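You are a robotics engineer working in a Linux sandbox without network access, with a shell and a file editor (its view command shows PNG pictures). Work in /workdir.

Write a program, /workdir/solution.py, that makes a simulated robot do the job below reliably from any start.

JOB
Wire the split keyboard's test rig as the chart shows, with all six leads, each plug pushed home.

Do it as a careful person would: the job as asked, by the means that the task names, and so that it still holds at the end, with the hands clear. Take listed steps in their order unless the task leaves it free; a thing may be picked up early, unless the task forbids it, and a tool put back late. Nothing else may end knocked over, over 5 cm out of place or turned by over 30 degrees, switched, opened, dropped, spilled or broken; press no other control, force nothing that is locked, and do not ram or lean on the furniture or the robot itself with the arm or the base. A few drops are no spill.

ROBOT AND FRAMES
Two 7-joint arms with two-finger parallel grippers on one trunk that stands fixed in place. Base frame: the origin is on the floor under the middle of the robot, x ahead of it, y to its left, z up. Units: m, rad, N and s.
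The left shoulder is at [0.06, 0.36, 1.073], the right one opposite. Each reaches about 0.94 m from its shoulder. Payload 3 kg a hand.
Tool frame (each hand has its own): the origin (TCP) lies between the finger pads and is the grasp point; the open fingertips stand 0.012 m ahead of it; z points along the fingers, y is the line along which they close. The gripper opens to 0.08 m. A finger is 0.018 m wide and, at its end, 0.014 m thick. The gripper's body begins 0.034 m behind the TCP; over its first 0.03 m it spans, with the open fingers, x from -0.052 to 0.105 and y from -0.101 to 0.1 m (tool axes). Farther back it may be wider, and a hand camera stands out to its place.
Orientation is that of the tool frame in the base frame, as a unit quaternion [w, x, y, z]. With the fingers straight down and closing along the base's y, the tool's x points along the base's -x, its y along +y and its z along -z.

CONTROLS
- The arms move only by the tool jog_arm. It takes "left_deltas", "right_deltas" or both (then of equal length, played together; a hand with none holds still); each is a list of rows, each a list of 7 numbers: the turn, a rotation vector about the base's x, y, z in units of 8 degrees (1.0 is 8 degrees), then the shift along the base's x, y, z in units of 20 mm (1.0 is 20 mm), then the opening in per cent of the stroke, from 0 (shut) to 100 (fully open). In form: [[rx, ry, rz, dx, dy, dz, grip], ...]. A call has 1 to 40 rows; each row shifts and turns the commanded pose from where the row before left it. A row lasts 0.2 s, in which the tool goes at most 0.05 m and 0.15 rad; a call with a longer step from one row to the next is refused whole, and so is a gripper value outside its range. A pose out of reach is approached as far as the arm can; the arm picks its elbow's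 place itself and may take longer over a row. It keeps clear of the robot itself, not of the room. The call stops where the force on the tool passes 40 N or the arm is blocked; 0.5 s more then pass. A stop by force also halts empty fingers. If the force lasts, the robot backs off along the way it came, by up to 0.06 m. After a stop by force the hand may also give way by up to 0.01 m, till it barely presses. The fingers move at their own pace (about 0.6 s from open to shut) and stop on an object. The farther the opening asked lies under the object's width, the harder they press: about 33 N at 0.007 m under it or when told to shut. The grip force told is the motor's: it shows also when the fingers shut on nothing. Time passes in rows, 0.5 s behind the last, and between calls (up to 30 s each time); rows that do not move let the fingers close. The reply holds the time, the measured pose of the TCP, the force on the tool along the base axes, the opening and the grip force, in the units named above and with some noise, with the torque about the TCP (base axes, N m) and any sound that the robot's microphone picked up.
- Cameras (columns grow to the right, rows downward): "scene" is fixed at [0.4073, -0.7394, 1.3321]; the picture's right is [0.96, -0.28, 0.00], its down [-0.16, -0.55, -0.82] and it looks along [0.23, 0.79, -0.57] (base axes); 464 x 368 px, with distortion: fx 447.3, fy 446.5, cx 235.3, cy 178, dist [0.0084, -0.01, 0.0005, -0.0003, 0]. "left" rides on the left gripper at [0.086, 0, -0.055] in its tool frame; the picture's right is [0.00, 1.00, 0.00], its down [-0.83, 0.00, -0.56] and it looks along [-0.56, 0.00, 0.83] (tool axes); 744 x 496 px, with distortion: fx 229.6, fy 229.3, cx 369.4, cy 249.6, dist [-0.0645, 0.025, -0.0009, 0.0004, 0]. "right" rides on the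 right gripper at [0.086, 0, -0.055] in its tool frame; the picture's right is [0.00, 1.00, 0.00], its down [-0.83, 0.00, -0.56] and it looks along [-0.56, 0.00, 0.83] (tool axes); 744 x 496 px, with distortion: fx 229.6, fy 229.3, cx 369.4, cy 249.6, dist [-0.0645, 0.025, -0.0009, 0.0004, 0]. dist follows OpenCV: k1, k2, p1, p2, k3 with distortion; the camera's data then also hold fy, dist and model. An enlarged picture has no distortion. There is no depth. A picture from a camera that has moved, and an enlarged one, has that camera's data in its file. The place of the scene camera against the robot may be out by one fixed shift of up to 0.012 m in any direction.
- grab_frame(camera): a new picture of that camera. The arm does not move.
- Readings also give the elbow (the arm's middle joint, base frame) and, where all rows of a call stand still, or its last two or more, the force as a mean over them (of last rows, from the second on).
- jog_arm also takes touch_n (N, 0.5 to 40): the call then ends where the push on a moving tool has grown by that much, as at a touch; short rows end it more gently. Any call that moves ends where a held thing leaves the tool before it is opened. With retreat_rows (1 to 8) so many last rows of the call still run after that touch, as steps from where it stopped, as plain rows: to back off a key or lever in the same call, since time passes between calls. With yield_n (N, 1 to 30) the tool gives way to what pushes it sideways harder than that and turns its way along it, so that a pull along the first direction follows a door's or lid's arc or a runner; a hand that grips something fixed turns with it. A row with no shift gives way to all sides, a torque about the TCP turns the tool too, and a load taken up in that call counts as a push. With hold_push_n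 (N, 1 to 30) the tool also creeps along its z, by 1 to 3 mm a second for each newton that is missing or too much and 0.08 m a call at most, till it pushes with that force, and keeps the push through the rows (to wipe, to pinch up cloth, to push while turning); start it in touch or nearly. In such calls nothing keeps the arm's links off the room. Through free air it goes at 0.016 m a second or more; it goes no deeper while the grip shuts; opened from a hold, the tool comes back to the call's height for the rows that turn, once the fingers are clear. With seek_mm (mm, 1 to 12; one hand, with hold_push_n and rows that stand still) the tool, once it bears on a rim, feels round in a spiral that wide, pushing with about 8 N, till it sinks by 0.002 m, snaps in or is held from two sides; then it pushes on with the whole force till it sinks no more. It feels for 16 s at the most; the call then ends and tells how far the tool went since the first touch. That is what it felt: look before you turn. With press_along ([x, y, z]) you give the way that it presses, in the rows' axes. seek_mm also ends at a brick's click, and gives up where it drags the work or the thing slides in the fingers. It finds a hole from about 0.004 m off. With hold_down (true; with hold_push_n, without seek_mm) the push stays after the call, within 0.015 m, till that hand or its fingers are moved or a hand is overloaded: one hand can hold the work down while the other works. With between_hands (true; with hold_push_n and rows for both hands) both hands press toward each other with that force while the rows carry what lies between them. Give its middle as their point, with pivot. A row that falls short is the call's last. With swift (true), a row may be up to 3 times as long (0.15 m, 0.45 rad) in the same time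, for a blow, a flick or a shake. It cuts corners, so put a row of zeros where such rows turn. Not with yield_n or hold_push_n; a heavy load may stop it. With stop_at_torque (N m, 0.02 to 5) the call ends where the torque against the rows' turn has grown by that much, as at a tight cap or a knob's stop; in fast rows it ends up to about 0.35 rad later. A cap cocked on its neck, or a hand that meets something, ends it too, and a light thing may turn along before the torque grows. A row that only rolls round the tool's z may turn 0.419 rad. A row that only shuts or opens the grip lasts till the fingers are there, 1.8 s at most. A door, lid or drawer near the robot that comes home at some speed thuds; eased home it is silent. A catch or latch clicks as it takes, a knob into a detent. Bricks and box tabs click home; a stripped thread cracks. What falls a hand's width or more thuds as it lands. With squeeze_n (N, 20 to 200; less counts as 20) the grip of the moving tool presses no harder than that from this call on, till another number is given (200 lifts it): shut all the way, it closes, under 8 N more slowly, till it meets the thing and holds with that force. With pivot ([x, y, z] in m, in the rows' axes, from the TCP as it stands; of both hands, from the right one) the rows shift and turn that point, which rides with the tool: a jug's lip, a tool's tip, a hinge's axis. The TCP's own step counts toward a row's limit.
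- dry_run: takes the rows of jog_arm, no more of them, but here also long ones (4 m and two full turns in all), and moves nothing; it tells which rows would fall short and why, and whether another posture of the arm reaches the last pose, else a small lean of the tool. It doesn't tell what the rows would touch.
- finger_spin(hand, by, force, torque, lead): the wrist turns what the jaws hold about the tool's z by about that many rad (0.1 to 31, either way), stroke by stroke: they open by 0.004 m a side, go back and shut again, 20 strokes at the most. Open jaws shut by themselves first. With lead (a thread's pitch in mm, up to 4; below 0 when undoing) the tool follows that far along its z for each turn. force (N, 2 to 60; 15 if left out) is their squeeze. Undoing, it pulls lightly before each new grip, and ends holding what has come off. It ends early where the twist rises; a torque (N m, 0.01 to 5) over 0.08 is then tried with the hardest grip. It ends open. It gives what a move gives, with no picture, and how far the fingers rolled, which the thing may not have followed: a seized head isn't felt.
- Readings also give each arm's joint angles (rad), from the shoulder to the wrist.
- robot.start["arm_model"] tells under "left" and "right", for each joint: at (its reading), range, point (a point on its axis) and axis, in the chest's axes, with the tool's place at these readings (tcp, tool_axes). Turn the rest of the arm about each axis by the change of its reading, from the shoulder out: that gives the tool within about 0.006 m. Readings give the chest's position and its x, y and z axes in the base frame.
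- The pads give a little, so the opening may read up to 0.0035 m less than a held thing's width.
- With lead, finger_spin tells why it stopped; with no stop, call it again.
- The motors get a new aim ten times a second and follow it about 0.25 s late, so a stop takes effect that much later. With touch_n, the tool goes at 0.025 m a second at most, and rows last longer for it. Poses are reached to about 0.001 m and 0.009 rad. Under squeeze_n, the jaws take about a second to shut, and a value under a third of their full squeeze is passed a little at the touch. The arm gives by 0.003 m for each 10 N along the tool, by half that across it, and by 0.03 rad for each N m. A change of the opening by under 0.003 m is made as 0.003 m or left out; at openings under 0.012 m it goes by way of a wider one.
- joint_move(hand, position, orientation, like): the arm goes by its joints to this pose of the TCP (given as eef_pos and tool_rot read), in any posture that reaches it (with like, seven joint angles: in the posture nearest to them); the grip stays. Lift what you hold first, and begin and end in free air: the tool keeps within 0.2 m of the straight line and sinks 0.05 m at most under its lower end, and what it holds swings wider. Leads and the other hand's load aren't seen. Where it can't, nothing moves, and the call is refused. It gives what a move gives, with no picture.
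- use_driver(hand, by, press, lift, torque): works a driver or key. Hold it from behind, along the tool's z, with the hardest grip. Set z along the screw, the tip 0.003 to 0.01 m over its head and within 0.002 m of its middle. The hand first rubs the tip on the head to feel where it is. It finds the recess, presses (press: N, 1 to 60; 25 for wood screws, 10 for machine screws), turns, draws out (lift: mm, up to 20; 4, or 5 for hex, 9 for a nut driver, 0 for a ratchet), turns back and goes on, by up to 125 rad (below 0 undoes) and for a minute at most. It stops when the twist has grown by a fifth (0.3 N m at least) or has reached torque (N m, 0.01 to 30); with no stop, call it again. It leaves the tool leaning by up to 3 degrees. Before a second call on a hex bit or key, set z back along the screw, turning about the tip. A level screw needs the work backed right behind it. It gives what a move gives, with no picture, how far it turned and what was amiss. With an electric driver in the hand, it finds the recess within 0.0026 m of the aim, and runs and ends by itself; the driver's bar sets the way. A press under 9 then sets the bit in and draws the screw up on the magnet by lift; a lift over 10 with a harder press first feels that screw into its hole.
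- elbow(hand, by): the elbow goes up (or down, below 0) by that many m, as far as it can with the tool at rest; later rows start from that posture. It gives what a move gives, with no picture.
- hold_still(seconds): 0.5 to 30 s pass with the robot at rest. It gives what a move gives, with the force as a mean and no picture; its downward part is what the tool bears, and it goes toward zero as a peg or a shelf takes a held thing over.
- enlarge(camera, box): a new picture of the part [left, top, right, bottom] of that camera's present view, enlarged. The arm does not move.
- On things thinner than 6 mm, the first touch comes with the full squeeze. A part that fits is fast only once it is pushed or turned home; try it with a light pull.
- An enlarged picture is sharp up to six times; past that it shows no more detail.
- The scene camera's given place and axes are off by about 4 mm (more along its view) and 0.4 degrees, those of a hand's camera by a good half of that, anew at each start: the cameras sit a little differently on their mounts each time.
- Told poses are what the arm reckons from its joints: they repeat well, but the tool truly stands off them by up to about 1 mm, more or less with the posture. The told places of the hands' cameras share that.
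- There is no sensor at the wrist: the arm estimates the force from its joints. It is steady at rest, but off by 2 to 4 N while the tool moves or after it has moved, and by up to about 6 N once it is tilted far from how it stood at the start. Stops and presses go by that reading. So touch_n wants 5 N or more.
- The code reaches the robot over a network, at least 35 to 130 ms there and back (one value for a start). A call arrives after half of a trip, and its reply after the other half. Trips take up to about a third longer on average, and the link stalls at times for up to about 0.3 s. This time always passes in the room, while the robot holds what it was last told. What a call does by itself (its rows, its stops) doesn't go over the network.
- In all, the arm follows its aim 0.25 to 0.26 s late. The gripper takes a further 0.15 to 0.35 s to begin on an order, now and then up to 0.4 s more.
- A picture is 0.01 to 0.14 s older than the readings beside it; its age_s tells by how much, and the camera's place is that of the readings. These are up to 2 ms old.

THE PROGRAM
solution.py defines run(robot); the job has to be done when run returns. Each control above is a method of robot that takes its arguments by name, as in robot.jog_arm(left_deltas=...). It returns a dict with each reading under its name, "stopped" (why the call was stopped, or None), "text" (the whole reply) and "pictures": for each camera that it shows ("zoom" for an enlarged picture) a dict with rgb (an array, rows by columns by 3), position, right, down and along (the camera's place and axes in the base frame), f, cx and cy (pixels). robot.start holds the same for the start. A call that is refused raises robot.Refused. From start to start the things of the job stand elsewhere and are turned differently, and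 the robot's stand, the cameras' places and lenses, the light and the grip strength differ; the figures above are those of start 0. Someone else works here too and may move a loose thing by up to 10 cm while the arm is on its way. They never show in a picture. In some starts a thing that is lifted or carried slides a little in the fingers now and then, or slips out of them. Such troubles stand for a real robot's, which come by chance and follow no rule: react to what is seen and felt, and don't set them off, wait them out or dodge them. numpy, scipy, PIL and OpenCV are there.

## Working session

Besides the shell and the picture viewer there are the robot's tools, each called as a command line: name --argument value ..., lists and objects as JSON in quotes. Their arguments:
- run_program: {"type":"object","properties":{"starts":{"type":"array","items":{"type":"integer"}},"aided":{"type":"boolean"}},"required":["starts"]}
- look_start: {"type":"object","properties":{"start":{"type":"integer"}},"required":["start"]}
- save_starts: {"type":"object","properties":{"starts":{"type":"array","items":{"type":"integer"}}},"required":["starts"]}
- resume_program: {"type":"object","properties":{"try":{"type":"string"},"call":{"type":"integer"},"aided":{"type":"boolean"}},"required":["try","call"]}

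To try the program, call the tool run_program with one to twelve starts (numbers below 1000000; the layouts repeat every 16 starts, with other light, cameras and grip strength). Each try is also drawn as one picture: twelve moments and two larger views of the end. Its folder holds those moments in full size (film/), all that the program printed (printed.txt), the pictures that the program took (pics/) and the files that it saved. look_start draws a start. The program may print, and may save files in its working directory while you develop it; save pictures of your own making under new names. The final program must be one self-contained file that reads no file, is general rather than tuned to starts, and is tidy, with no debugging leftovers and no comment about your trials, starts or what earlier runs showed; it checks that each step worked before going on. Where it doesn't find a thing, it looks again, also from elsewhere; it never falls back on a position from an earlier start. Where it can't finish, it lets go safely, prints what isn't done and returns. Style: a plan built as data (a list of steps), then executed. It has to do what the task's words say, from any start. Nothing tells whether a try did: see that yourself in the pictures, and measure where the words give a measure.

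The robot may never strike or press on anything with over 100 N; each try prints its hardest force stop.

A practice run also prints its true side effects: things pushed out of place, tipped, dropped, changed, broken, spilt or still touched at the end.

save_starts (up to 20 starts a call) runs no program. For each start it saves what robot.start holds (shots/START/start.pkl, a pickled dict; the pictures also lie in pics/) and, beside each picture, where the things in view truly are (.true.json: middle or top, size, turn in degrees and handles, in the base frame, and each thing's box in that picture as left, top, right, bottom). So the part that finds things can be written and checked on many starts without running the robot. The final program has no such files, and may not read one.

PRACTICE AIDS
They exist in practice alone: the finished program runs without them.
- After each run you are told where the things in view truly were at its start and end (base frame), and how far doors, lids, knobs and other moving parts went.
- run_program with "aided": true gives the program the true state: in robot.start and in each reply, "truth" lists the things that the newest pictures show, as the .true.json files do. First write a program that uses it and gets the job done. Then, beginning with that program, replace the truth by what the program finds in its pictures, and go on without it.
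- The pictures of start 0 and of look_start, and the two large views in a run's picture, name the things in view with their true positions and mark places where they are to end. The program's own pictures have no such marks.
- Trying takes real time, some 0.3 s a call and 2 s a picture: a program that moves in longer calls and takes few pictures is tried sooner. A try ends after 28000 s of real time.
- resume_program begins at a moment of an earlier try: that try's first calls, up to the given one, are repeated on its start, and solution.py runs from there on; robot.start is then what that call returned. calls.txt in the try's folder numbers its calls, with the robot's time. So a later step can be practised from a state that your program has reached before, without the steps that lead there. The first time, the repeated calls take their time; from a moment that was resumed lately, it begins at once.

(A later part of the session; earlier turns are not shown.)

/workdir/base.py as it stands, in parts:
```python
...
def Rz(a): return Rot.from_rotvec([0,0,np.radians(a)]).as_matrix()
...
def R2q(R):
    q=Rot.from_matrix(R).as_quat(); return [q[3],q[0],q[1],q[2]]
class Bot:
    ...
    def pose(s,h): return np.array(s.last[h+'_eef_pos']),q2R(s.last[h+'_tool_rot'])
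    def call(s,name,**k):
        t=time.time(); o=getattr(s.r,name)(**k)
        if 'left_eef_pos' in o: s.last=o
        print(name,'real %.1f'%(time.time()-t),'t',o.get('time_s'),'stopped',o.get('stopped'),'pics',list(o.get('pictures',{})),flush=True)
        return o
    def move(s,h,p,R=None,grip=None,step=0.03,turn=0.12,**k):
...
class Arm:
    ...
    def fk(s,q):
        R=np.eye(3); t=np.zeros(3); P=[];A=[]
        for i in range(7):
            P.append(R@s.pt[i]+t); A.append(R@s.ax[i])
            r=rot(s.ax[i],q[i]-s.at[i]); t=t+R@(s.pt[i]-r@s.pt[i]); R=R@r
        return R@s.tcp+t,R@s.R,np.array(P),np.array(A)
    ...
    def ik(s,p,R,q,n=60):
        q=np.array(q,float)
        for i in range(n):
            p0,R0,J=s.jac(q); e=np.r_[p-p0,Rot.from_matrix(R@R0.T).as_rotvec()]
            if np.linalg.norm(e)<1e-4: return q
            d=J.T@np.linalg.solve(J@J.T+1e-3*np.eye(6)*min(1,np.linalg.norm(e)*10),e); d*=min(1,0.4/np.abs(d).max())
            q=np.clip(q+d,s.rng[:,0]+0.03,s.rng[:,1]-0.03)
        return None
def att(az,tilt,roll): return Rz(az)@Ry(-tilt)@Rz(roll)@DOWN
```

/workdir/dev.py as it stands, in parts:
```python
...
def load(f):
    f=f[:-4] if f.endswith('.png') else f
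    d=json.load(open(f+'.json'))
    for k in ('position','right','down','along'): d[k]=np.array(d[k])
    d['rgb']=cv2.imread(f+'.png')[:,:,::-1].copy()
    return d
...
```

View /workdir/view/a.png

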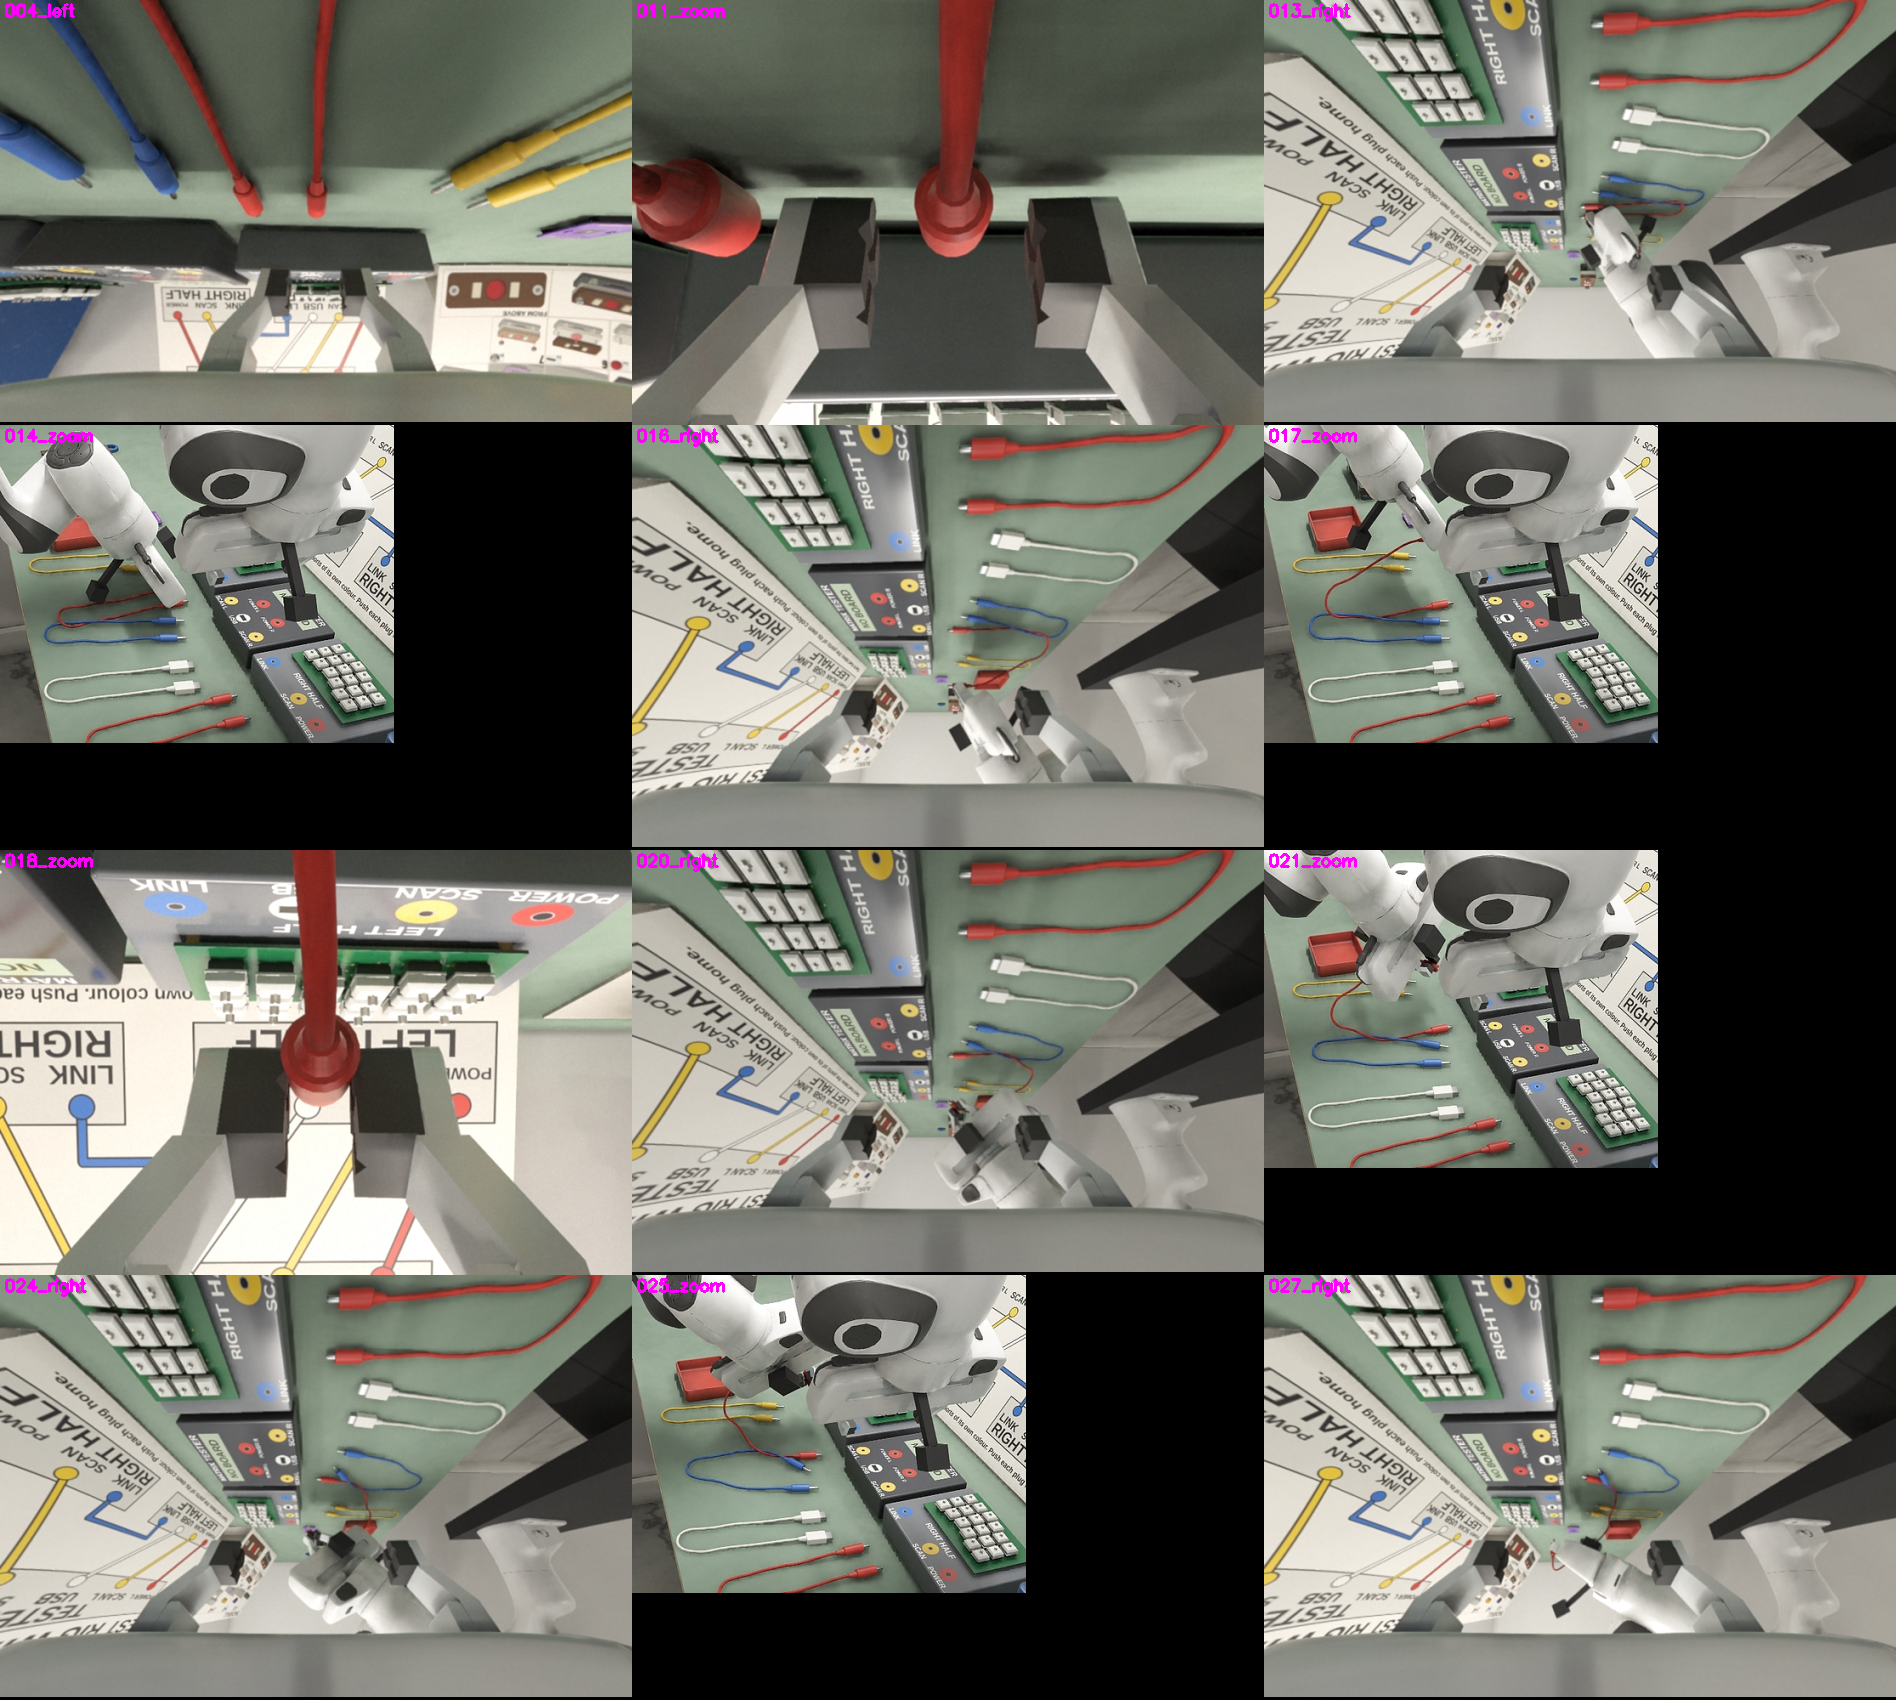

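View /workdir/view/b.png

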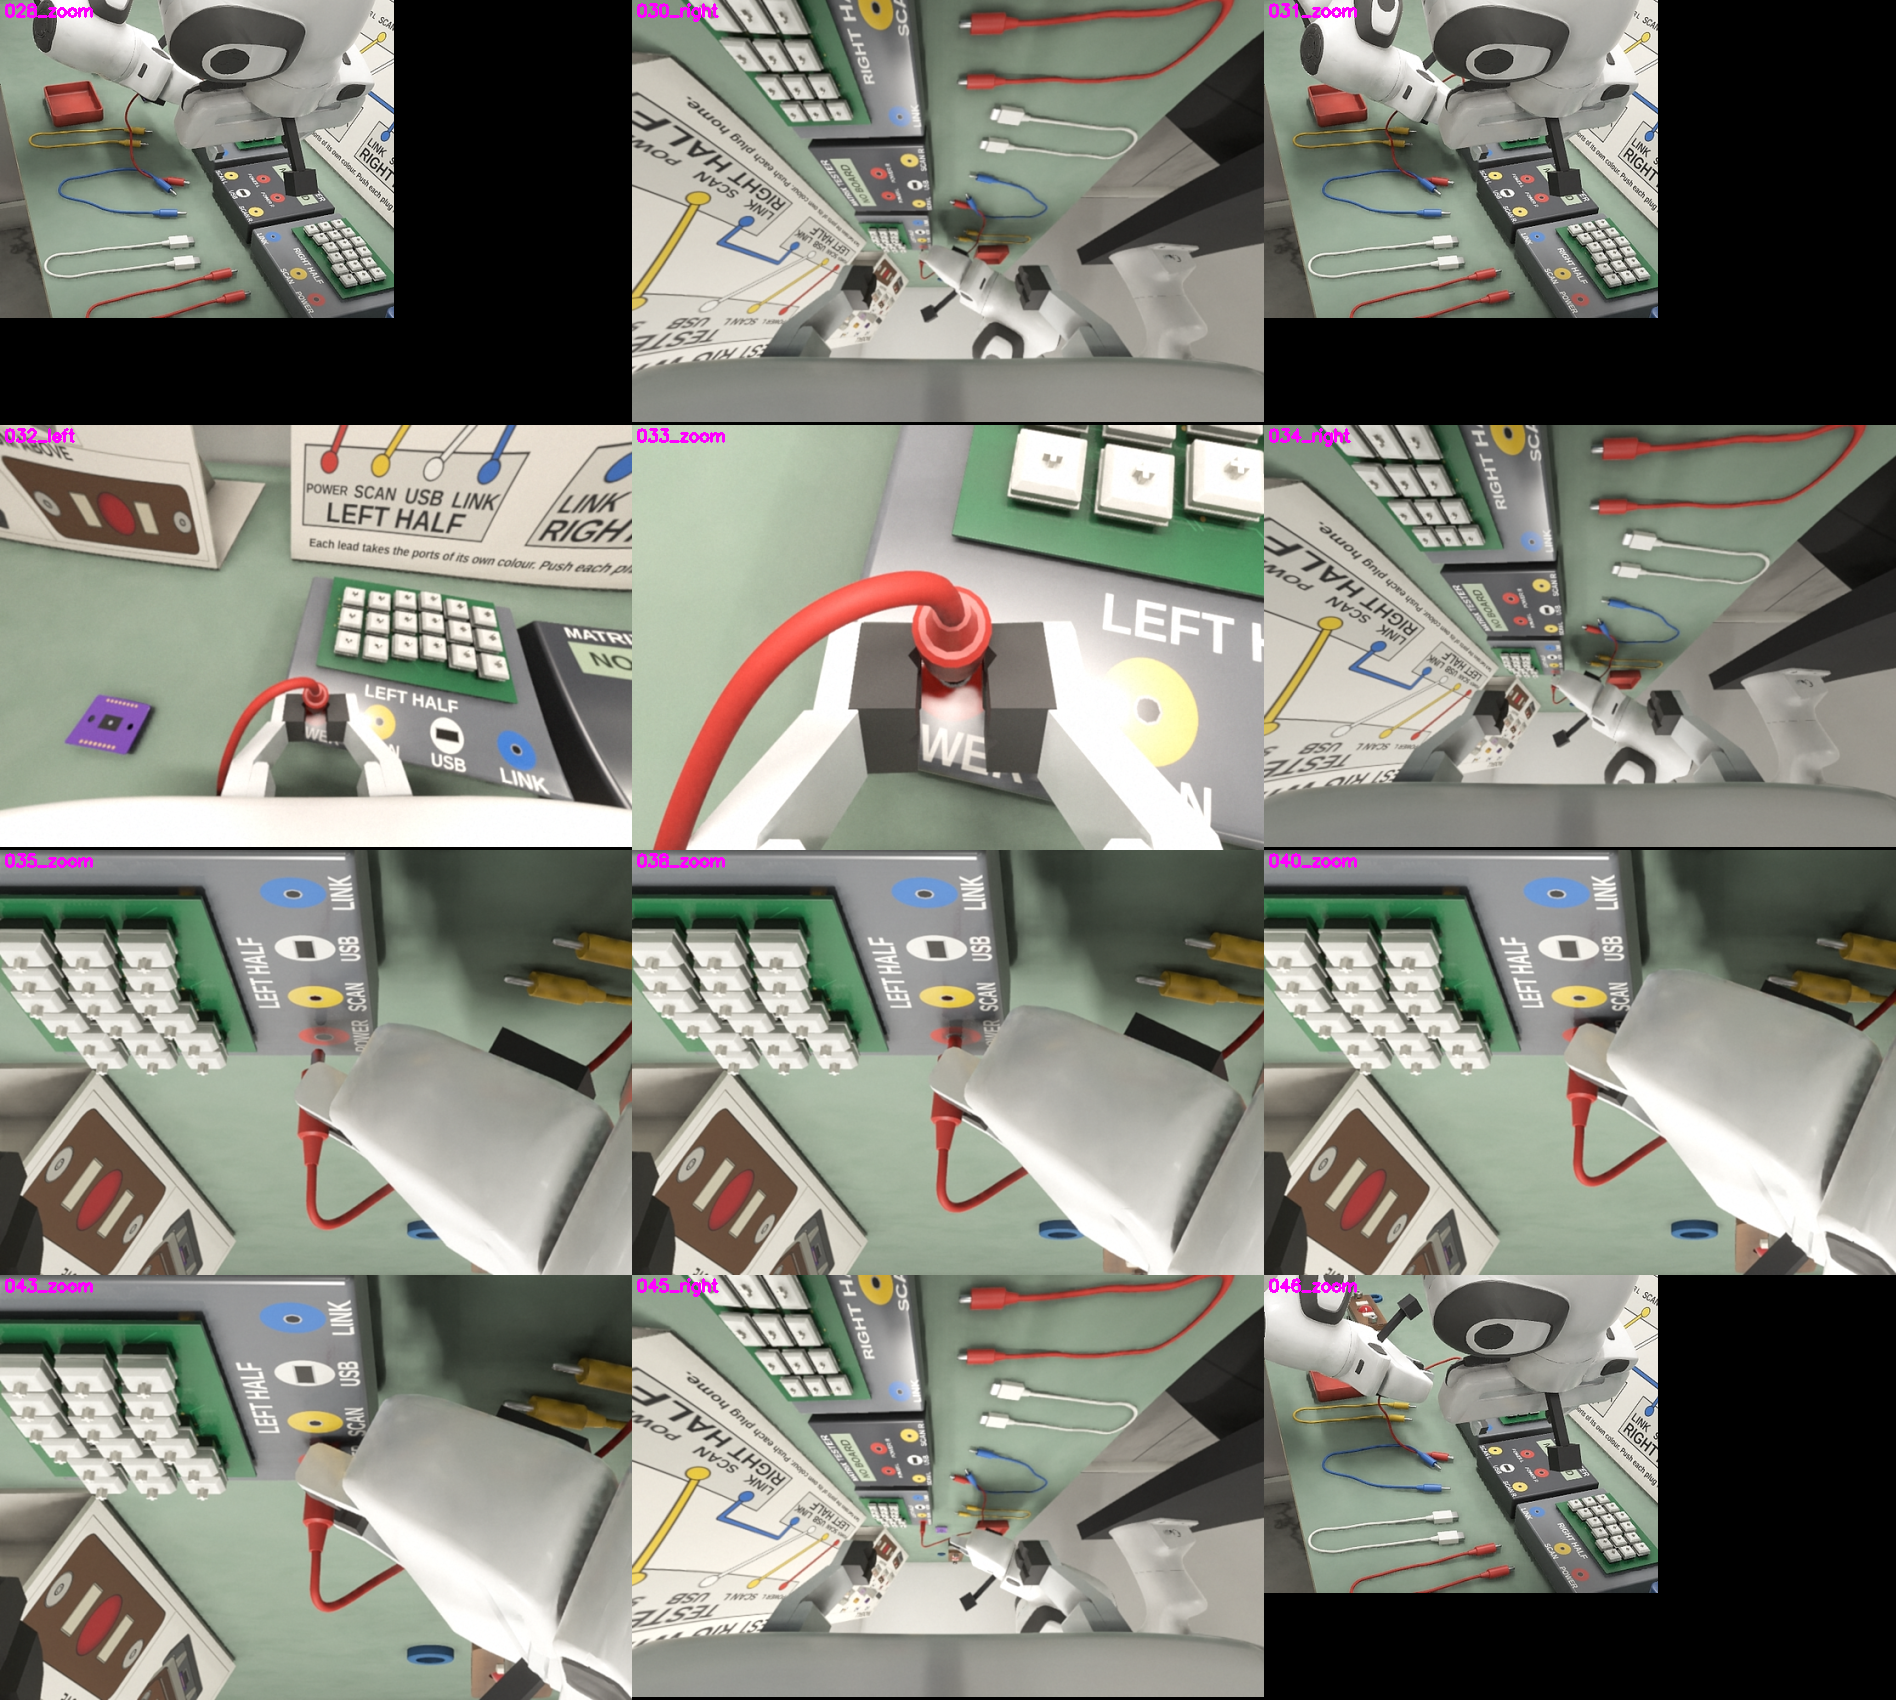

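```bash
cd /workdir; cat > t1.py <<'E'
from base import *
np.set_printoptions(precision=2,suppress=True,linewidth=200)
st=pickle.load(open('shots/0/start.pkl','rb'))
a=Arm(st,'left')
def show(q0,q1,n=5):
    for t in np.linspace(0,1,n):
        p,R,P,A=a.fk(q0+(q1-q0)*t); print('   ',p.round(3),'tilt %.0f'%np.degrees(np.arccos(-R[2,2])),'x',R[:,0],'plug',R@[-.866,0,.5], P[5],'end %.3f'%min((p+R@[0,s*.1,-.034])[2]-p[2] for s in(1,-1)))
for G,S in (([0.675,0.088,0.85],[0.7541,0.1698,0.85]),([0.72,-0.05,0.85],[0.86,-0.04,0.85]),([0.58,0.2,0.85],[0.69,0.12,0.85])):
    q=a.ik(np.array(G),att(3,30,0),a.at); q0=q; print(q)
    q=a.ik(np.array(G),att(3,10,0),q); print(q)
    for r in (45,90,135,170):
        q=a.ik(np.array(G),att(15,15,-r),q); print(r,q)
    q1=a.ik(np.array(S),att(5,60,-180),[.3,.79,0,1.72,-2.58,.46,-.35]); print(q1)
    if q1 is None: continue
    show(q,q1,7)
E
python3 t1.py
```

```text
[ 0.66  0.6  -0.29  2.   -0.69  0.13  1.17]
[ 0.25  0.61  0.19  1.84 -0.35  0.56  0.73]
45 [ 0.23  0.61  0.21  1.86 -0.56  0.54  0.33]
90 [ 0.1   0.64  0.35  1.85 -0.69  0.58 -0.38]
135 [-0.01  0.67  0.48  1.84 -0.81  0.62 -1.1 ]
170 [-0.09  0.7   0.57  1.83 -0.89  0.66 -1.67]
[ 0.35  0.69 -0.08  1.76 -2.36  0.43 -0.5 ]
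    [0.68 0.09 0.85] tilt 15 x [0.87 0.41 0.25] plug [-0.63 -0.32 -0.7 ] [0.58 0.15 1.04] end 0.028
    [0.69 0.11 0.84] tilt 25 x [0.82 0.39 0.42] plug [-0.51 -0.26 -0.82] [0.58 0.16 1.03] end 0.028
    [0.71 0.12 0.84] tilt 35 x [0.75 0.33 0.57] plug [-0.38 -0.19 -0.9 ] [0.59 0.17 1.02] end 0.026
    [0.73 0.14 0.84] tilt 43 x [0.68 0.27 0.68] plug [-0.26 -0.12 -0.96] [0.59 0.17 1.02] end 0.022
    [0.74 0.15 0.84] tilt 50 x [0.61 0.19 0.77] plug [-0.15 -0.07 -0.99] [0.6  0.18 1.01] end 0.019
    [0.75 0.16 0.84] tilt 56 x [0.55 0.12 0.83] plug [-0.06 -0.03 -1.  ] [0.6  0.19 1.02] end 0.017
    [0.75 0.17 0.85] tilt 60 x [0.5  0.04 0.87] plug [-0.  0. -1.] [0.61 0.2  1.02] end 0.017
[ 0.67  0.84 -0.12  1.52 -0.56  0.42  1.13]
[ 0.46  0.93  0.16  1.27 -0.31  0.83  0.79]
45 [ 0.45  0.92  0.19  1.3  -0.49  0.81  0.34]
90 [ 0.36  0.94  0.32  1.29 -0.61  0.84 -0.39]
135 [ 0.28  0.97  0.44  1.28 -0.73  0.88 -1.13]
170 [ 0.23  0.99  0.52  1.27 -0.81  0.91 -1.71]
[ 0.48  1.29  0.02  0.8  -1.43  0.5  -1.44]
    [ 0.72 -0.05  0.85] tilt 15 x [0.87 0.41 0.25] plug [-0.63 -0.32 -0.7 ] [0.62 0.01 1.04] end 0.028
    [ 0.76 -0.04  0.84] tilt 23 x [0.83 0.4  0.38] plug [-0.53 -0.3  -0.79] [0.64 0.02 1.02] end 0.025
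    [ 0.79 -0.03  0.84] tilt 31 x [0.78 0.37 0.51] plug [-0.43 -0.25 -0.87] [0.65 0.03 1.01] end 0.021
    [ 0.82 -0.02  0.84] tilt 39 x [0.72 0.31 0.62] plug [-0.32 -0.2  -0.93] [0.66 0.03 0.99] end 0.018
    [ 0.84 -0.02  0.84] tilt 46 x [0.65 0.24 0.72] plug [-0.21 -0.13 -0.97] [0.67 0.03 0.98] end 0.016
    [ 0.85 -0.03  0.84] tilt 53 x [0.58 0.15 0.8 ] plug [-0.1  -0.07 -0.99] [0.68 0.03 0.97] end 0.016
    [ 0.86 -0.04  0.85] tilt 60 x [0.5  0.04 0.87] plug [ 0.  0. -1.] [0.68 0.03 0.96] end 0.017
[ 1.02  0.51 -0.86  2.36 -1.18 -0.21  1.6 ]
[ 0.08  0.33  0.2   2.34 -0.37  0.33  0.65]
45 [ 0.09  0.33  0.16  2.35 -0.66  0.29  0.34]
90 [-0.05  0.34  0.3   2.34 -0.76  0.32 -0.38]
135 [-0.18  0.37  0.43  2.33 -0.85  0.36 -1.1 ]
170 [-0.28  0.39  0.53  2.32 -0.91  0.39 -1.67]
[ 0.45  0.59 -0.05  1.95 -2.27  0.55 -0.5 ]
    [0.58 0.2  0.85] tilt 15 x [0.87 0.41 0.25] plug [-0.63 -0.32 -0.7 ] [0.48 0.26 1.04] end 0.028
    [0.59 0.19 0.84] tilt 21 x [0.86 0.37 0.36] plug [-0.58 -0.25 -0.78] [0.5  0.25 1.04] end 0.031
    [0.61 0.18 0.84] tilt 28 x [0.82 0.31 0.47] plug [-0.5  -0.18 -0.85] [0.51 0.23 1.03] end 0.028
    [0.63 0.17 0.83] tilt 36 x [0.77 0.25 0.59] plug [-0.39 -0.11 -0.91] [0.52 0.21 1.03] end 0.025
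    [0.65 0.16 0.83] tilt 44 x [0.7  0.18 0.7 ] plug [-0.27 -0.05 -0.96] [0.53 0.19 1.02] end 0.022
    [0.67 0.14 0.84] tilt 52 x [0.6  0.11 0.79] plug [-0.14 -0.01 -0.99] [0.54 0.17 1.02] end 0.019
    [0.69 0.12 0.85] tilt 60 x [0.5  0.04 0.87] plug [ 0.  0. -1.] [0.55 0.15 1.02] end 0.017
```

```bash
cd /workdir; cat base.py > solution.py; cat >> solution.py <<'E'
def run(robot):
    b=Bot(robot); arms={h:Arm(robot.start,h) for h in ('left','right')}
    T0=time.time()
    def look():
        return b.call('enlarge',camera='scene',box=[110,50,420,296])
    def jm(h,q):
        p,R=arms[h].fk(q)[:2]
        o=b.call('joint_move',hand=h,position=[float(v) for v in p],orientation=[float(v) for v in R2q(R)],like=[float(v) for v in q])
        print('  jm',np.round(q,2),o[h+'_joint angles'],o[h+'_eef_pos'],o['text'].split('\n')[-1])
    def one(h,colour,near,S,az1,pin,L,r):
        arm=arms[h]; sg=1 if h=='left' else -1
        q=arm.ik(np.array([near[0]+0.02,near[1],0.87]),att(0,10,0),[.3,.6,0,1.9,-.3,.5,.6]); jm(h,q)
        o=b.call('grab_frame',camera=h)
        tr=o['truth']; tr=tr['things'] if isinstance(tr,dict) else tr
        t=min((t for t in tr if t['name']==colour+' plug'),key=lambda t:np.linalg.norm(np.array(t['centre'][:2])-near)); print(t)
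        az=t['yaw']+90; d=Rz(az)@[1,0,0]
        G=np.array(t['centre'][:2]+[0])+d*(L/2-pin-0.018)
        b.move(h,G+[0,0,0.78],att(az,30,0),grip=34)
        b.move(h,G+[0,0,0.756])
        o=b.call('jog_arm',**{h+'_deltas':[[0,0,0,0,0,0,0]]}); b.grip[h]=0; print(o[h+'_finger_gap'],o[h+'_eef_pos'])
        off=o[h+'_eef_pos'][2]-0.74-r
        b.move(h,G+[0.01,0,0.85],att(az,15,0))
        q=np.array(b.last[h+'_joint angles'])
        for rr in (0,60,120,170): q=arm.ik(G+[0.01,0,0.86],att(15*sg,12,-rr*sg),q)
        jm(h,q); look()
        R=att(az1,60,-180); up=Rz(az1)@[-1,0,0]
        T=np.array(S)+up*off+[0,0,0.018+pin]
        q1=arm.ik(T+[0,0,0.04],R,[.3,.79,0,1.72,-2.58,.46,-.35]); jm(h,q1)
        b.call('grab_frame',camera=h); b.call('enlarge',camera=h,box=[308,270,432,353])
        b.move(h,T+[0,0,0.002],R); look()
        o=b.call('jog_arm',**{h+'_deltas':[[0,0,0,0,0,0,0]]*3},hold_push_n=20,seek_mm=5,press_along=[0,0,-1]); print(o['text'][-330:],'sunk',o[h+'_eef_pos'][2]-T[2],o[h+'_mean force'])
        o=b.call('jog_arm',**{h+'_deltas':[[0,0,0,0,0,0,32]]}); b.grip[h]=32
        p=b.pose(h)[0]
        b.move(h,p-R[:,2]*0.07+[0,0,0.02]); look()
        b.call('grab_frame',camera=h)
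        print('REAL',time.time()-T0)
    one('left','red',[0.674,0.047],[0.7834,-0.0362,0.78],0,0.009,0.046,0.006)
    one('left','red',[0.675,0.088],[0.7541,0.1698,0.78],5,0.009,0.046,0.006)
    one('left','white',[0.633,-0.096],[0.752,0.0885,0.78],-1.5,0.009,0.045,0.0045)
    one('left','white',[0.627,-0.138],[0.7413,-0.0604,0.78],0,0.009,0.045,0.0045)
E
```

```text
(no output)
```

run_program --starts '[0,16,32]' --aided true

```text
start 0: the program crashed; ended at 93 s after 61 calls; force stops 3, the hardest at 45 N; side effects: rig usb lead b is still touched; picture: runs/005_start0/film.png
truly, at the start (base frame, m): yellow scan lead middle [0.548, 0.215, 0.743]; yellow plug middle [0.659, 0.203, 0.745], turned -116.0 degrees; yellow plug middle [0.64, 0.165, 0.745], turned -116.0 degrees; red power lead middle [0.57, 0.063, 0.744]; red plug middle [0.675, 0.088, 0.746], turned -87.0 degrees; red plug middle [0.674, 0.047, 0.746], turned -89.0 degrees; blue link lead middle [0.543, 0.015, 0.743]; blue plug middle [0.652, 0.008, 0.745], turned -105.0 degrees; blue plug middle [0.641, -0.033, 0.745], turned -105.0 degrees; white usb lead middle [0.527, -0.102, 0.742]; white plug middle [0.633, -0.096, 0.744], turned -98.0 degrees; white plug middle [0.627, -0.138, 0.744], turned -98.0 degrees; red power lead middle [0.561, -0.196, 0.743]; red plug middle [0.665, -0.174, 0.746], turned -89.0 degrees; red plug middle [0.666, -0.216, 0.746], turned -89.0 degrees; yellow scan lead middle [0.476, -0.297, 0.742]
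truly, at the end (base frame, m): yellow scan lead middle [0.548, 0.214, 0.743]; yellow plug middle [0.659, 0.203, 0.746], turned -116.0 degrees; yellow plug middle [0.64, 0.164, 0.745], turned -115.0 degrees; red power lead middle [0.748, 0.059, 0.795]; red plug middle [0.697, 0.083, 0.746], turned -28.0 degrees; red plug middle [0.783, -0.036, 0.793], turned 80.0 degrees; blue link lead middle [0.725, 0.062, 0.772]; blue plug middle [0.697, 0.001, 0.749], turned 103.0 degrees; blue plug middle [0.651, -0.031, 0.746], turned 149.0 degrees; white usb lead middle [0.728, 0.012, 0.788]; white plug middle [0.752, 0.088, 0.794], turned 89.0 degrees; white plug middle [0.641, -0.128, 0.757], turned 156.0 degrees; red power lead middle [0.561, -0.196, 0.743]; red plug middle [0.665, -0.174, 0.746], turned -89.0 degrees; red plug middle [0.666, -0.216, 0.746], turned -89.0 degrees; yellow scan lead middle [0.476, -0.297, 0.742]
 0.8514] err [ 0.   0.1 -0.3] 0.26 F [2.1, -1.5, 4.3] gap 0.0262 q [0.45, 0.588, 0.0, 1.96, -2.412, 0.579, -0.438]
enlarge real 1.1 t None stopped None pics ['zoom']
grab_frame real 1.1 t None stopped None pics ['left']
REAL 226.66449618339539
joint_move real 3.8 t 86.0 stopped None pics []
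  jm [ 0.65  0.87  0.1   1.31 -0.25  0.85  0.87] [0.649, 0.867, 0.101, 1.311, -0.253, 0.848, 0.867] [0.6469, -0.1384, 0.8702] stops so far: 2, the hardest at 45 N
grab_frame real 1.5 t None stopped None pics ['left']
{'name': 'white plug', 'centre': [0.64, -0.125, 0.748], 'size': [0.016, 0.009, 0.045], 'yaw': 74.0, 'tilt': 88, 'foot_top_z': [0.74, 0.757]}
jog_arm real 4.0 t 89.5 stopped None pics []
  at [ 0.6455 -0.1341  0.8397] err [ 1.2 -7.9 59.7] 109.34 F [1.2, 0.2, 0.9] gap 0.0262 q [0.499, 1.306, 0.719, 0.689, -0.934, 1.524, 1.915]
jog_arm real 2.9 t 90.9 stopped stopped in row 3 (left hand): the force on the tool passed its limit at 40 N (the readings are from after the stop); the commanded pose is now the measured one pics []
  at [ 0.6448 -0.1266  0.7579] err [ 0.5 -0.4  1.9] 0.22 F [2.6, -0.5, 3.7] gap 0.0262 q [0.508, 1.414, 0.663, 0.682, -0.935, 1.405, 1.93]
jog_arm real 3.7 t 92.1 stopped None pics []
0.0083 [0.6445, -0.1266, 0.7581]
jog_arm real 5.9 t 93.3 stopped None pics []
  at [ 0.6436 -0.1255  0.7666] err [-10.7   0.7 -83.4] 99.65 F [-0.8, -1.4, 2.6] gap 0.0083 q [0.593, 1.489, 0.625, 0.464, -0.862, 1.51, 2.018]
Traceback (most recent call last):
  File "solution.py", line 99, in run
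    one('left','white',[0.627,-0.138],[0.7413,-0.0604,0.78],0,0.009,0.045,0.0045)
    ~~~^^^^^^^^^^^^^^^^^^^^^^^^^^^^^^^^^^^^^^^^^^^^^^^^^^^^^^^^^^^^^^^^^^^^^^^^^^
  File "solution.py", line 84, in one
    jm(h,q); look()
    ~~^^^^^
  File "solution.py", line 67, in jm
    o=b.call('joint_move',hand=h,position=[float(v) for v in p],orientation=[float(v) for v in R2q(R)],like=[float(v) for v in q])
  File "solution.py", line 15, in call
    t=time.time(); o=getattr(s.r,name)(**k)
                     ~~~~~~~~~~~~~~~~~^^^^^
Refused: it found no way there; nothing moved

start 16: the program ran to its end; ended at 115 s after 72 calls; force stops 3, the hardest at 43 N; side effects: rig usb lead is still touched; picture: runs/005_start16/film.png
truly, at the start (base frame, m): yellow scan lead middle [0.548, 0.215, 0.743]; yellow plug middle [0.659, 0.203, 0.745], turned -116.0 degrees; yellow plug middle [0.64, 0.165, 0.745], turned -116.0 degrees; red power lead middle [0.57, 0.063, 0.744]; red plug middle [0.675, 0.088, 0.746], turned -87.0 degrees; red plug middle [0.674, 0.047, 0.746], turned -89.0 degrees; blue link lead middle [0.543, 0.015, 0.743]; blue plug middle [0.652, 0.008, 0.745], turned -105.0 degrees; blue plug middle [0.641, -0.033, 0.745], turned -105.0 degrees; white usb lead middle [0.527, -0.102, 0.742]; white plug middle [0.633, -0.096, 0.744], turned -98.0 degrees; white plug middle [0.627, -0.138, 0.744], turned -98.0 degrees; red power lead middle [0.561, -0.196, 0.743]; red plug middle [0.665, -0.174, 0.746], turned -89.0 degrees; red plug middle [0.666, -0.216, 0.746], turned -89.0 degrees; yellow scan lead middle [0.476, -0.297, 0.742]
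truly, at the end (base frame, m): yellow scan lead middle [0.548, 0.215, 0.743]; yellow plug middle [0.659, 0.203, 0.745], turned -116.0 degrees; yellow plug middle [0.64, 0.165, 0.745], turned -116.0 degrees; red power lead middle [0.758, 0.064, 0.81]; red plug middle [0.698, 0.094, 0.755], turned -140.0 degrees; red plug middle [0.783, -0.036, 0.793], turned 80.0 degrees; blue link lead middle [0.733, 0.136, 0.785]; blue plug middle [0.684, 0.008, 0.748], turned 133.0 degrees; blue plug middle [0.702, 0.155, 0.746], turned -32.0 degrees; white usb lead middle [0.708, 0.023, 0.822]; white plug middle [0.751, 0.089, 0.799], turned 88.0 degrees; white plug middle [0.633, -0.035, 0.823], turned -23.0 degrees; red power lead middle [0.561, -0.196, 0.743]; red plug middle [0.665, -0.174, 0.746], turned -89.0 degrees; red plug middle [0.666, -0.216, 0.746], turned -89.0 degrees; yellow scan lead middle [0.476, -0.297, 0.742]
127, 0.748], 'size': [0.016, 0.009, 0.045], 'yaw': 149.0, 'tilt': 90, 'foot_top_z': [0.74, 0.756]}
jog_arm real 4.4 t 87.6 stopped None pics []
  at [ 0.641  -0.124   0.7804] err [-1.3 -0.9  0.4] 0.13 F [-1.2, -0.6, -1.0] gap 0.0259 q [0.054, 1.297, 0.855, 1.211, -0.379, 0.897, -1.459]
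jog_arm real 2.9 t 88.7 stopped stopped in row 1 (left hand): the force on the tool passed its limit at 40 N (the readings are from after the stop); the commanded pose is now the measured one pics []
  at [ 0.6406 -0.1232  0.7579] err [-1.7 -0.1  1.9] 0.37 F [-1.3, -1.6, -1.3] gap 0.0259 q [0.066, 1.333, 0.838, 1.194, -0.384, 0.871, -1.473]
jog_arm real 5.0 t 90.6 stopped None pics []
0.0083 [0.6409, -0.1229, 0.7584]
jog_arm real 5.5 t 92.1 stopped None pics []
  at [ 0.6521 -0.1234  0.8493] err [-0.2 -0.3 -0.7] 0.32 F [-0.5, -0.4, -1.4] gap 0.0083 q [0.162, 1.108, 0.747, 1.194, -0.463, 1.018, -1.304]
joint_move real 5.5 t 93.4 stopped None pics []
  jm [ 0.35  0.95  0.52  1.3  -0.74  0.96 -1.62] [0.353, 0.951, 0.522, 1.302, -0.742, 0.955, -1.62] [0.6523, -0.1229, 0.8596] stops so far: 3, the hardest at 43 N
enlarge real 2.0 t None stopped None pics ['zoom']
joint_move real 7.0 t 95.8 stopped None pics []
  jm [ 0.61  0.87 -0.02  1.48 -1.87  0.53 -0.88] [0.616, 0.874, -0.021, 1.484, -1.857, 0.534, -0.895] [0.7272, -0.0603, 0.8467] stops so far: 3, the hardest at 43 N
grab_frame real 1.5 t None stopped None pics ['left']
enlarge real 1.1 t None stopped None pics ['zoom']
jog_arm real 3.0 t 96.9 stopped None pics []
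  at [ 0.7278 -0.0603  0.8096] err [0.4 0.1 0.6] 0.57 F [-2.4, 1.0, -2.3] gap 0.0083 q [0.62, 0.955, -0.028, 1.433, -1.922, 0.529, -0.813]
enlarge real 1.1 t None stopped None pics ['zoom']
jog_arm real 48.1 t 111.2 stopped None pics []
1]
right_elbow: [0.1302, -0.3549, 1.392]
left joints allow a turn about the tool's z of: [2.967, -2.967]
the left tool went since the first touch: [-0.006, 0.0081, -0.0004]
chest position: [-0.0003, -0.0003, 1.0732]
chest axes: [[1.0, 0.0, 0.0003], [0.0, 1.0, 0.0001], [-0.0003, -0.0001, 1.0]]
stops so far: 3, the hardest at 43 N sunk -0.0007000000000000339 [-3.19, 1.48, 5.9]
jog_arm real 5.6 t 113.2 stopped None pics []
jog_arm real 5.4 t 114.6 stopped None pics []
  at [ 0.6632 -0.0493  0.8577] err [ 2.1  2.8 -3.4] 0.41 F [-3.6, 1.3, -1.8] gap 0.0253 q [0.689, 0.703, -0.038, 1.749, -1.929, 0.595, -0.735]
enlarge real 1.1 t None stopped None pics ['zoom']
grab_frame real 1.1 t None stopped None pics ['left']
REAL 355.81854701042175

start 32: the program crashed; ended at 113 s after 60 calls; force stops 2, the hardest at 44 N; side effects: rig usb lead b is still touched; picture: runs/005_start32/film.png
truly, at the start (base frame, m): yellow scan lead middle [0.548, 0.215, 0.743]; yellow plug middle [0.659, 0.203, 0.745], turned -116.0 degrees; yellow plug middle [0.64, 0.165, 0.745], turned -116.0 degrees; red power lead middle [0.57, 0.063, 0.744]; red plug middle [0.675, 0.088, 0.746], turned -87.0 degrees; red plug middle [0.674, 0.047, 0.746], turned -89.0 degrees; blue link lead middle [0.543, 0.015, 0.743]; blue plug middle [0.652, 0.008, 0.745], turned -105.0 degrees; blue plug middle [0.641, -0.033, 0.745], turned -105.0 degrees; white usb lead middle [0.527, -0.102, 0.742]; white plug middle [0.633, -0.096, 0.744], turned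 -98.0 degrees; white plug middle [0.627, -0.138, 0.744], turned -98.0 degrees; red power lead middle [0.561, -0.196, 0.743]; red plug middle [0.665, -0.174, 0.746], turned -89.0 degrees; red plug middle [0.666, -0.216, 0.746], turned -89.0 degrees; yellow scan lead middle [0.476, -0.297, 0.742]
truly, at the end (base frame, m): yellow scan lead middle [0.548, 0.214, 0.743]; yellow plug middle [0.659, 0.203, 0.746], turned -116.0 degrees; yellow plug middle [0.641, 0.165, 0.745], turned -114.0 degrees; red power lead middle [0.75, 0.066, 0.797]; red plug middle [0.703, 0.089, 0.746], turned -20.0 degrees; red plug middle [0.782, -0.035, 0.799], turned 81.0 degrees; blue link lead middle [0.72, 0.062, 0.767]; blue plug middle [0.696, 0.0, 0.748], turned 104.0 degrees; blue plug middle [0.648, -0.03, 0.746], turned 148.0 degrees; white usb lead middle [0.727, 0.013, 0.787]; white plug middle [0.752, 0.088, 0.793], turned 90.0 degrees; white plug middle [0.64, -0.124, 0.754], turned 137.0 degrees; red power lead middle [0.561, -0.196, 0.743]; red plug middle [0.665, -0.174, 0.746], turned -89.0 degrees; red plug middle [0.666, -0.216, 0.746], turned -89.0 degrees; yellow scan lead middle [0.476, -0.297, 0.742]
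p 0.026 q [0.457, 0.59, -0.003, 1.958, -2.388, 0.586, -0.445]
enlarge real 1.0 t None stopped None pics ['zoom']
grab_frame real 1.0 t None stopped None pics ['left']
REAL 295.6738498210907
joint_move real 3.6 t 107.1 stopped None pics []
  jm [ 0.65  0.87  0.1   1.31 -0.25  0.85  0.87] [0.653, 0.866, 0.094, 1.312, -0.248, 0.848, 0.866] [0.6472, -0.1375, 0.8702] stops so far: 1, the hardest at 44 N
grab_frame real 1.6 t None stopped None pics ['left']
{'name': 'white plug', 'centre': [0.639, -0.124, 0.748], 'size': [0.016, 0.009, 0.045], 'yaw': 73.0, 'tilt': 89, 'foot_top_z': [0.74, 0.757]}
jog_arm real 3.0 t 109.8 stopped None pics []
  at [ 0.6448 -0.1329  0.8368] err [ 1.5 -7.6 56.8] 103.8 F [1.0, -0.7, 0.9] gap 0.026 q [0.81, 1.26, -0.127, 0.63, -0.124, 1.45, 1.799]
jog_arm real 2.8 t 111.2 stopped stopped in row 3 (left hand): the force on the tool passed its limit at 40 N (the readings are from after the stop); the commanded pose is now the measured one pics []
  at [ 0.6435 -0.1259  0.7593] err [ 0.2 -0.6  3.3] 0.26 F [1.2, 0.2, 1.1] gap 0.026 q [0.803, 1.365, -0.129, 0.634, -0.124, 1.339, 1.817]
jog_arm real 2.9 t 112.3 stopped None pics []
0.0081 [0.6432, -0.1263, 0.7612]
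jog_arm real 3.5 t 113.2 stopped None pics []
  at [ 0.6415 -0.1236  0.7663] err [-11.8   1.7 -83.7] 97.04 F [1.7, -0.2, -1.6] gap 0.0081 q [0.796, 1.447, -0.159, 0.464, -0.068, 1.454, 1.913]
Traceback (most recent call last):
  File "solution.py", line 99, in run
    one('left','white',[0.627,-0.138],[0.7413,-0.0604,0.78],0,0.009,0.045,0.0045)
    ~~~^^^^^^^^^^^^^^^^^^^^^^^^^^^^^^^^^^^^^^^^^^^^^^^^^^^^^^^^^^^^^^^^^^^^^^^^^^
  File "solution.py", line 83, in one
    for rr in (0,60,120,170): q=arm.ik(G+[0.01,0,0.86],att(15*sg,12,-rr*sg),q)
                                ~~~~~~^^^^^^^^^^^^^^^^^^^^^^^^^^^^^^^^^^^^^^^^
  File "solution.py", line 54, in ik
    p0,R0,J=s.jac(q); e=np.r_[p-p0,Rot.from_matrix(R@R0.T).as_rotvec()]
            ~~~~~^^^
  File "solution.py", line 50, in jac
    p,R,P,A=s.fk(q); return p,R,np.r_[np.cross(A,p-P).T,A.T]
            ~~~~^^^
  File "solution.py", line 47, in fk
    r=rot(s.ax[i],q[i]-s.at[i]); t=t+R@(s.pt[i]-r@s.pt[i]); R=R@r
                  ~^^^
IndexError: too many indices for array: array is 0-dimensional, but 1 were indexed
```

```bash
cd /workdir; ls runs; for r in runs/00[5-7]*; do echo $r; grep 'REAL\|sunk\|heard\|Error' $r/printed.txt | cut -c1-200; done
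```

```text
002_start0
003_start0
004_start0
005_start0
005_start16
005_start32
runs/005_start0
heard: snap
stopped in row 3 (left hand): it sank and bears again, or is held from two sides; the commanded pose is now the measured one sunk -0.009800000000000031 [-0.17, -0.62, 12.91]
REAL 60.974032163619995
stopped in row 3 (left hand): the force on the tool passed its limit at 40 N (the readings are from after the stop); the commanded pose is now the measured one sunk -0.034600000000000075 [2.04, -1.51,
REAL 160.13816022872925
heard: snap
stopped in row 3 (left hand): it sank and bears again, or is held from two sides; the commanded pose is now the measured one sunk -0.009300000000000086 [1.48, -1.12, 13.5]
REAL 226.66449618339539
runs/005_start16
heard: snap
stopped in row 3 (left hand): it sank and bears again, or is held from two sides; the commanded pose is now the measured one sunk -0.010400000000000076 [-4.27, 1.06, 6.65]
REAL 64.32886481285095
stopped in row 3 (left hand): it sank and bears again, or is held from two sides; the commanded pose is now the measured one sunk -0.04090000000000005 [-3.66, 1.57, 4.2]
REAL 154.9899456501007
stopped in row 3 (left hand): it sank and bears again, or is held from two sides; the commanded pose is now the measured one sunk -0.0046000000000000485 [-1.36, 1.94, 7.52]
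REAL 249.37547159194946
stops so far: 3, the hardest at 43 N sunk -0.0007000000000000339 [-3.19, 1.48, 5.9]
REAL 355.81854701042175
runs/005_start32
chest axes: [[1.0, 0.0, 0.0001], [0.0, 1.0, -0.0001], [-0.0001, 0.0001, 1.0]] sunk -0.007200000000000095 [0.74, 1.95, 9.53]
REAL 107.21976590156555
stops so far: 1, the hardest at 44 N sunk -0.045399999999999996 [1.77, 1.43, 9.84]
REAL 213.5032238960266
heard: snap
stopped in row 3 (left hand): it sank and bears again, or is held from two sides; the commanded pose is now the measured one sunk -0.010000000000000009 [0.69, 2.36, 11.14]
REAL 295.6738498210907
IndexError: too many indices for array: array is 0-dimensional, but 1 were indexed
```

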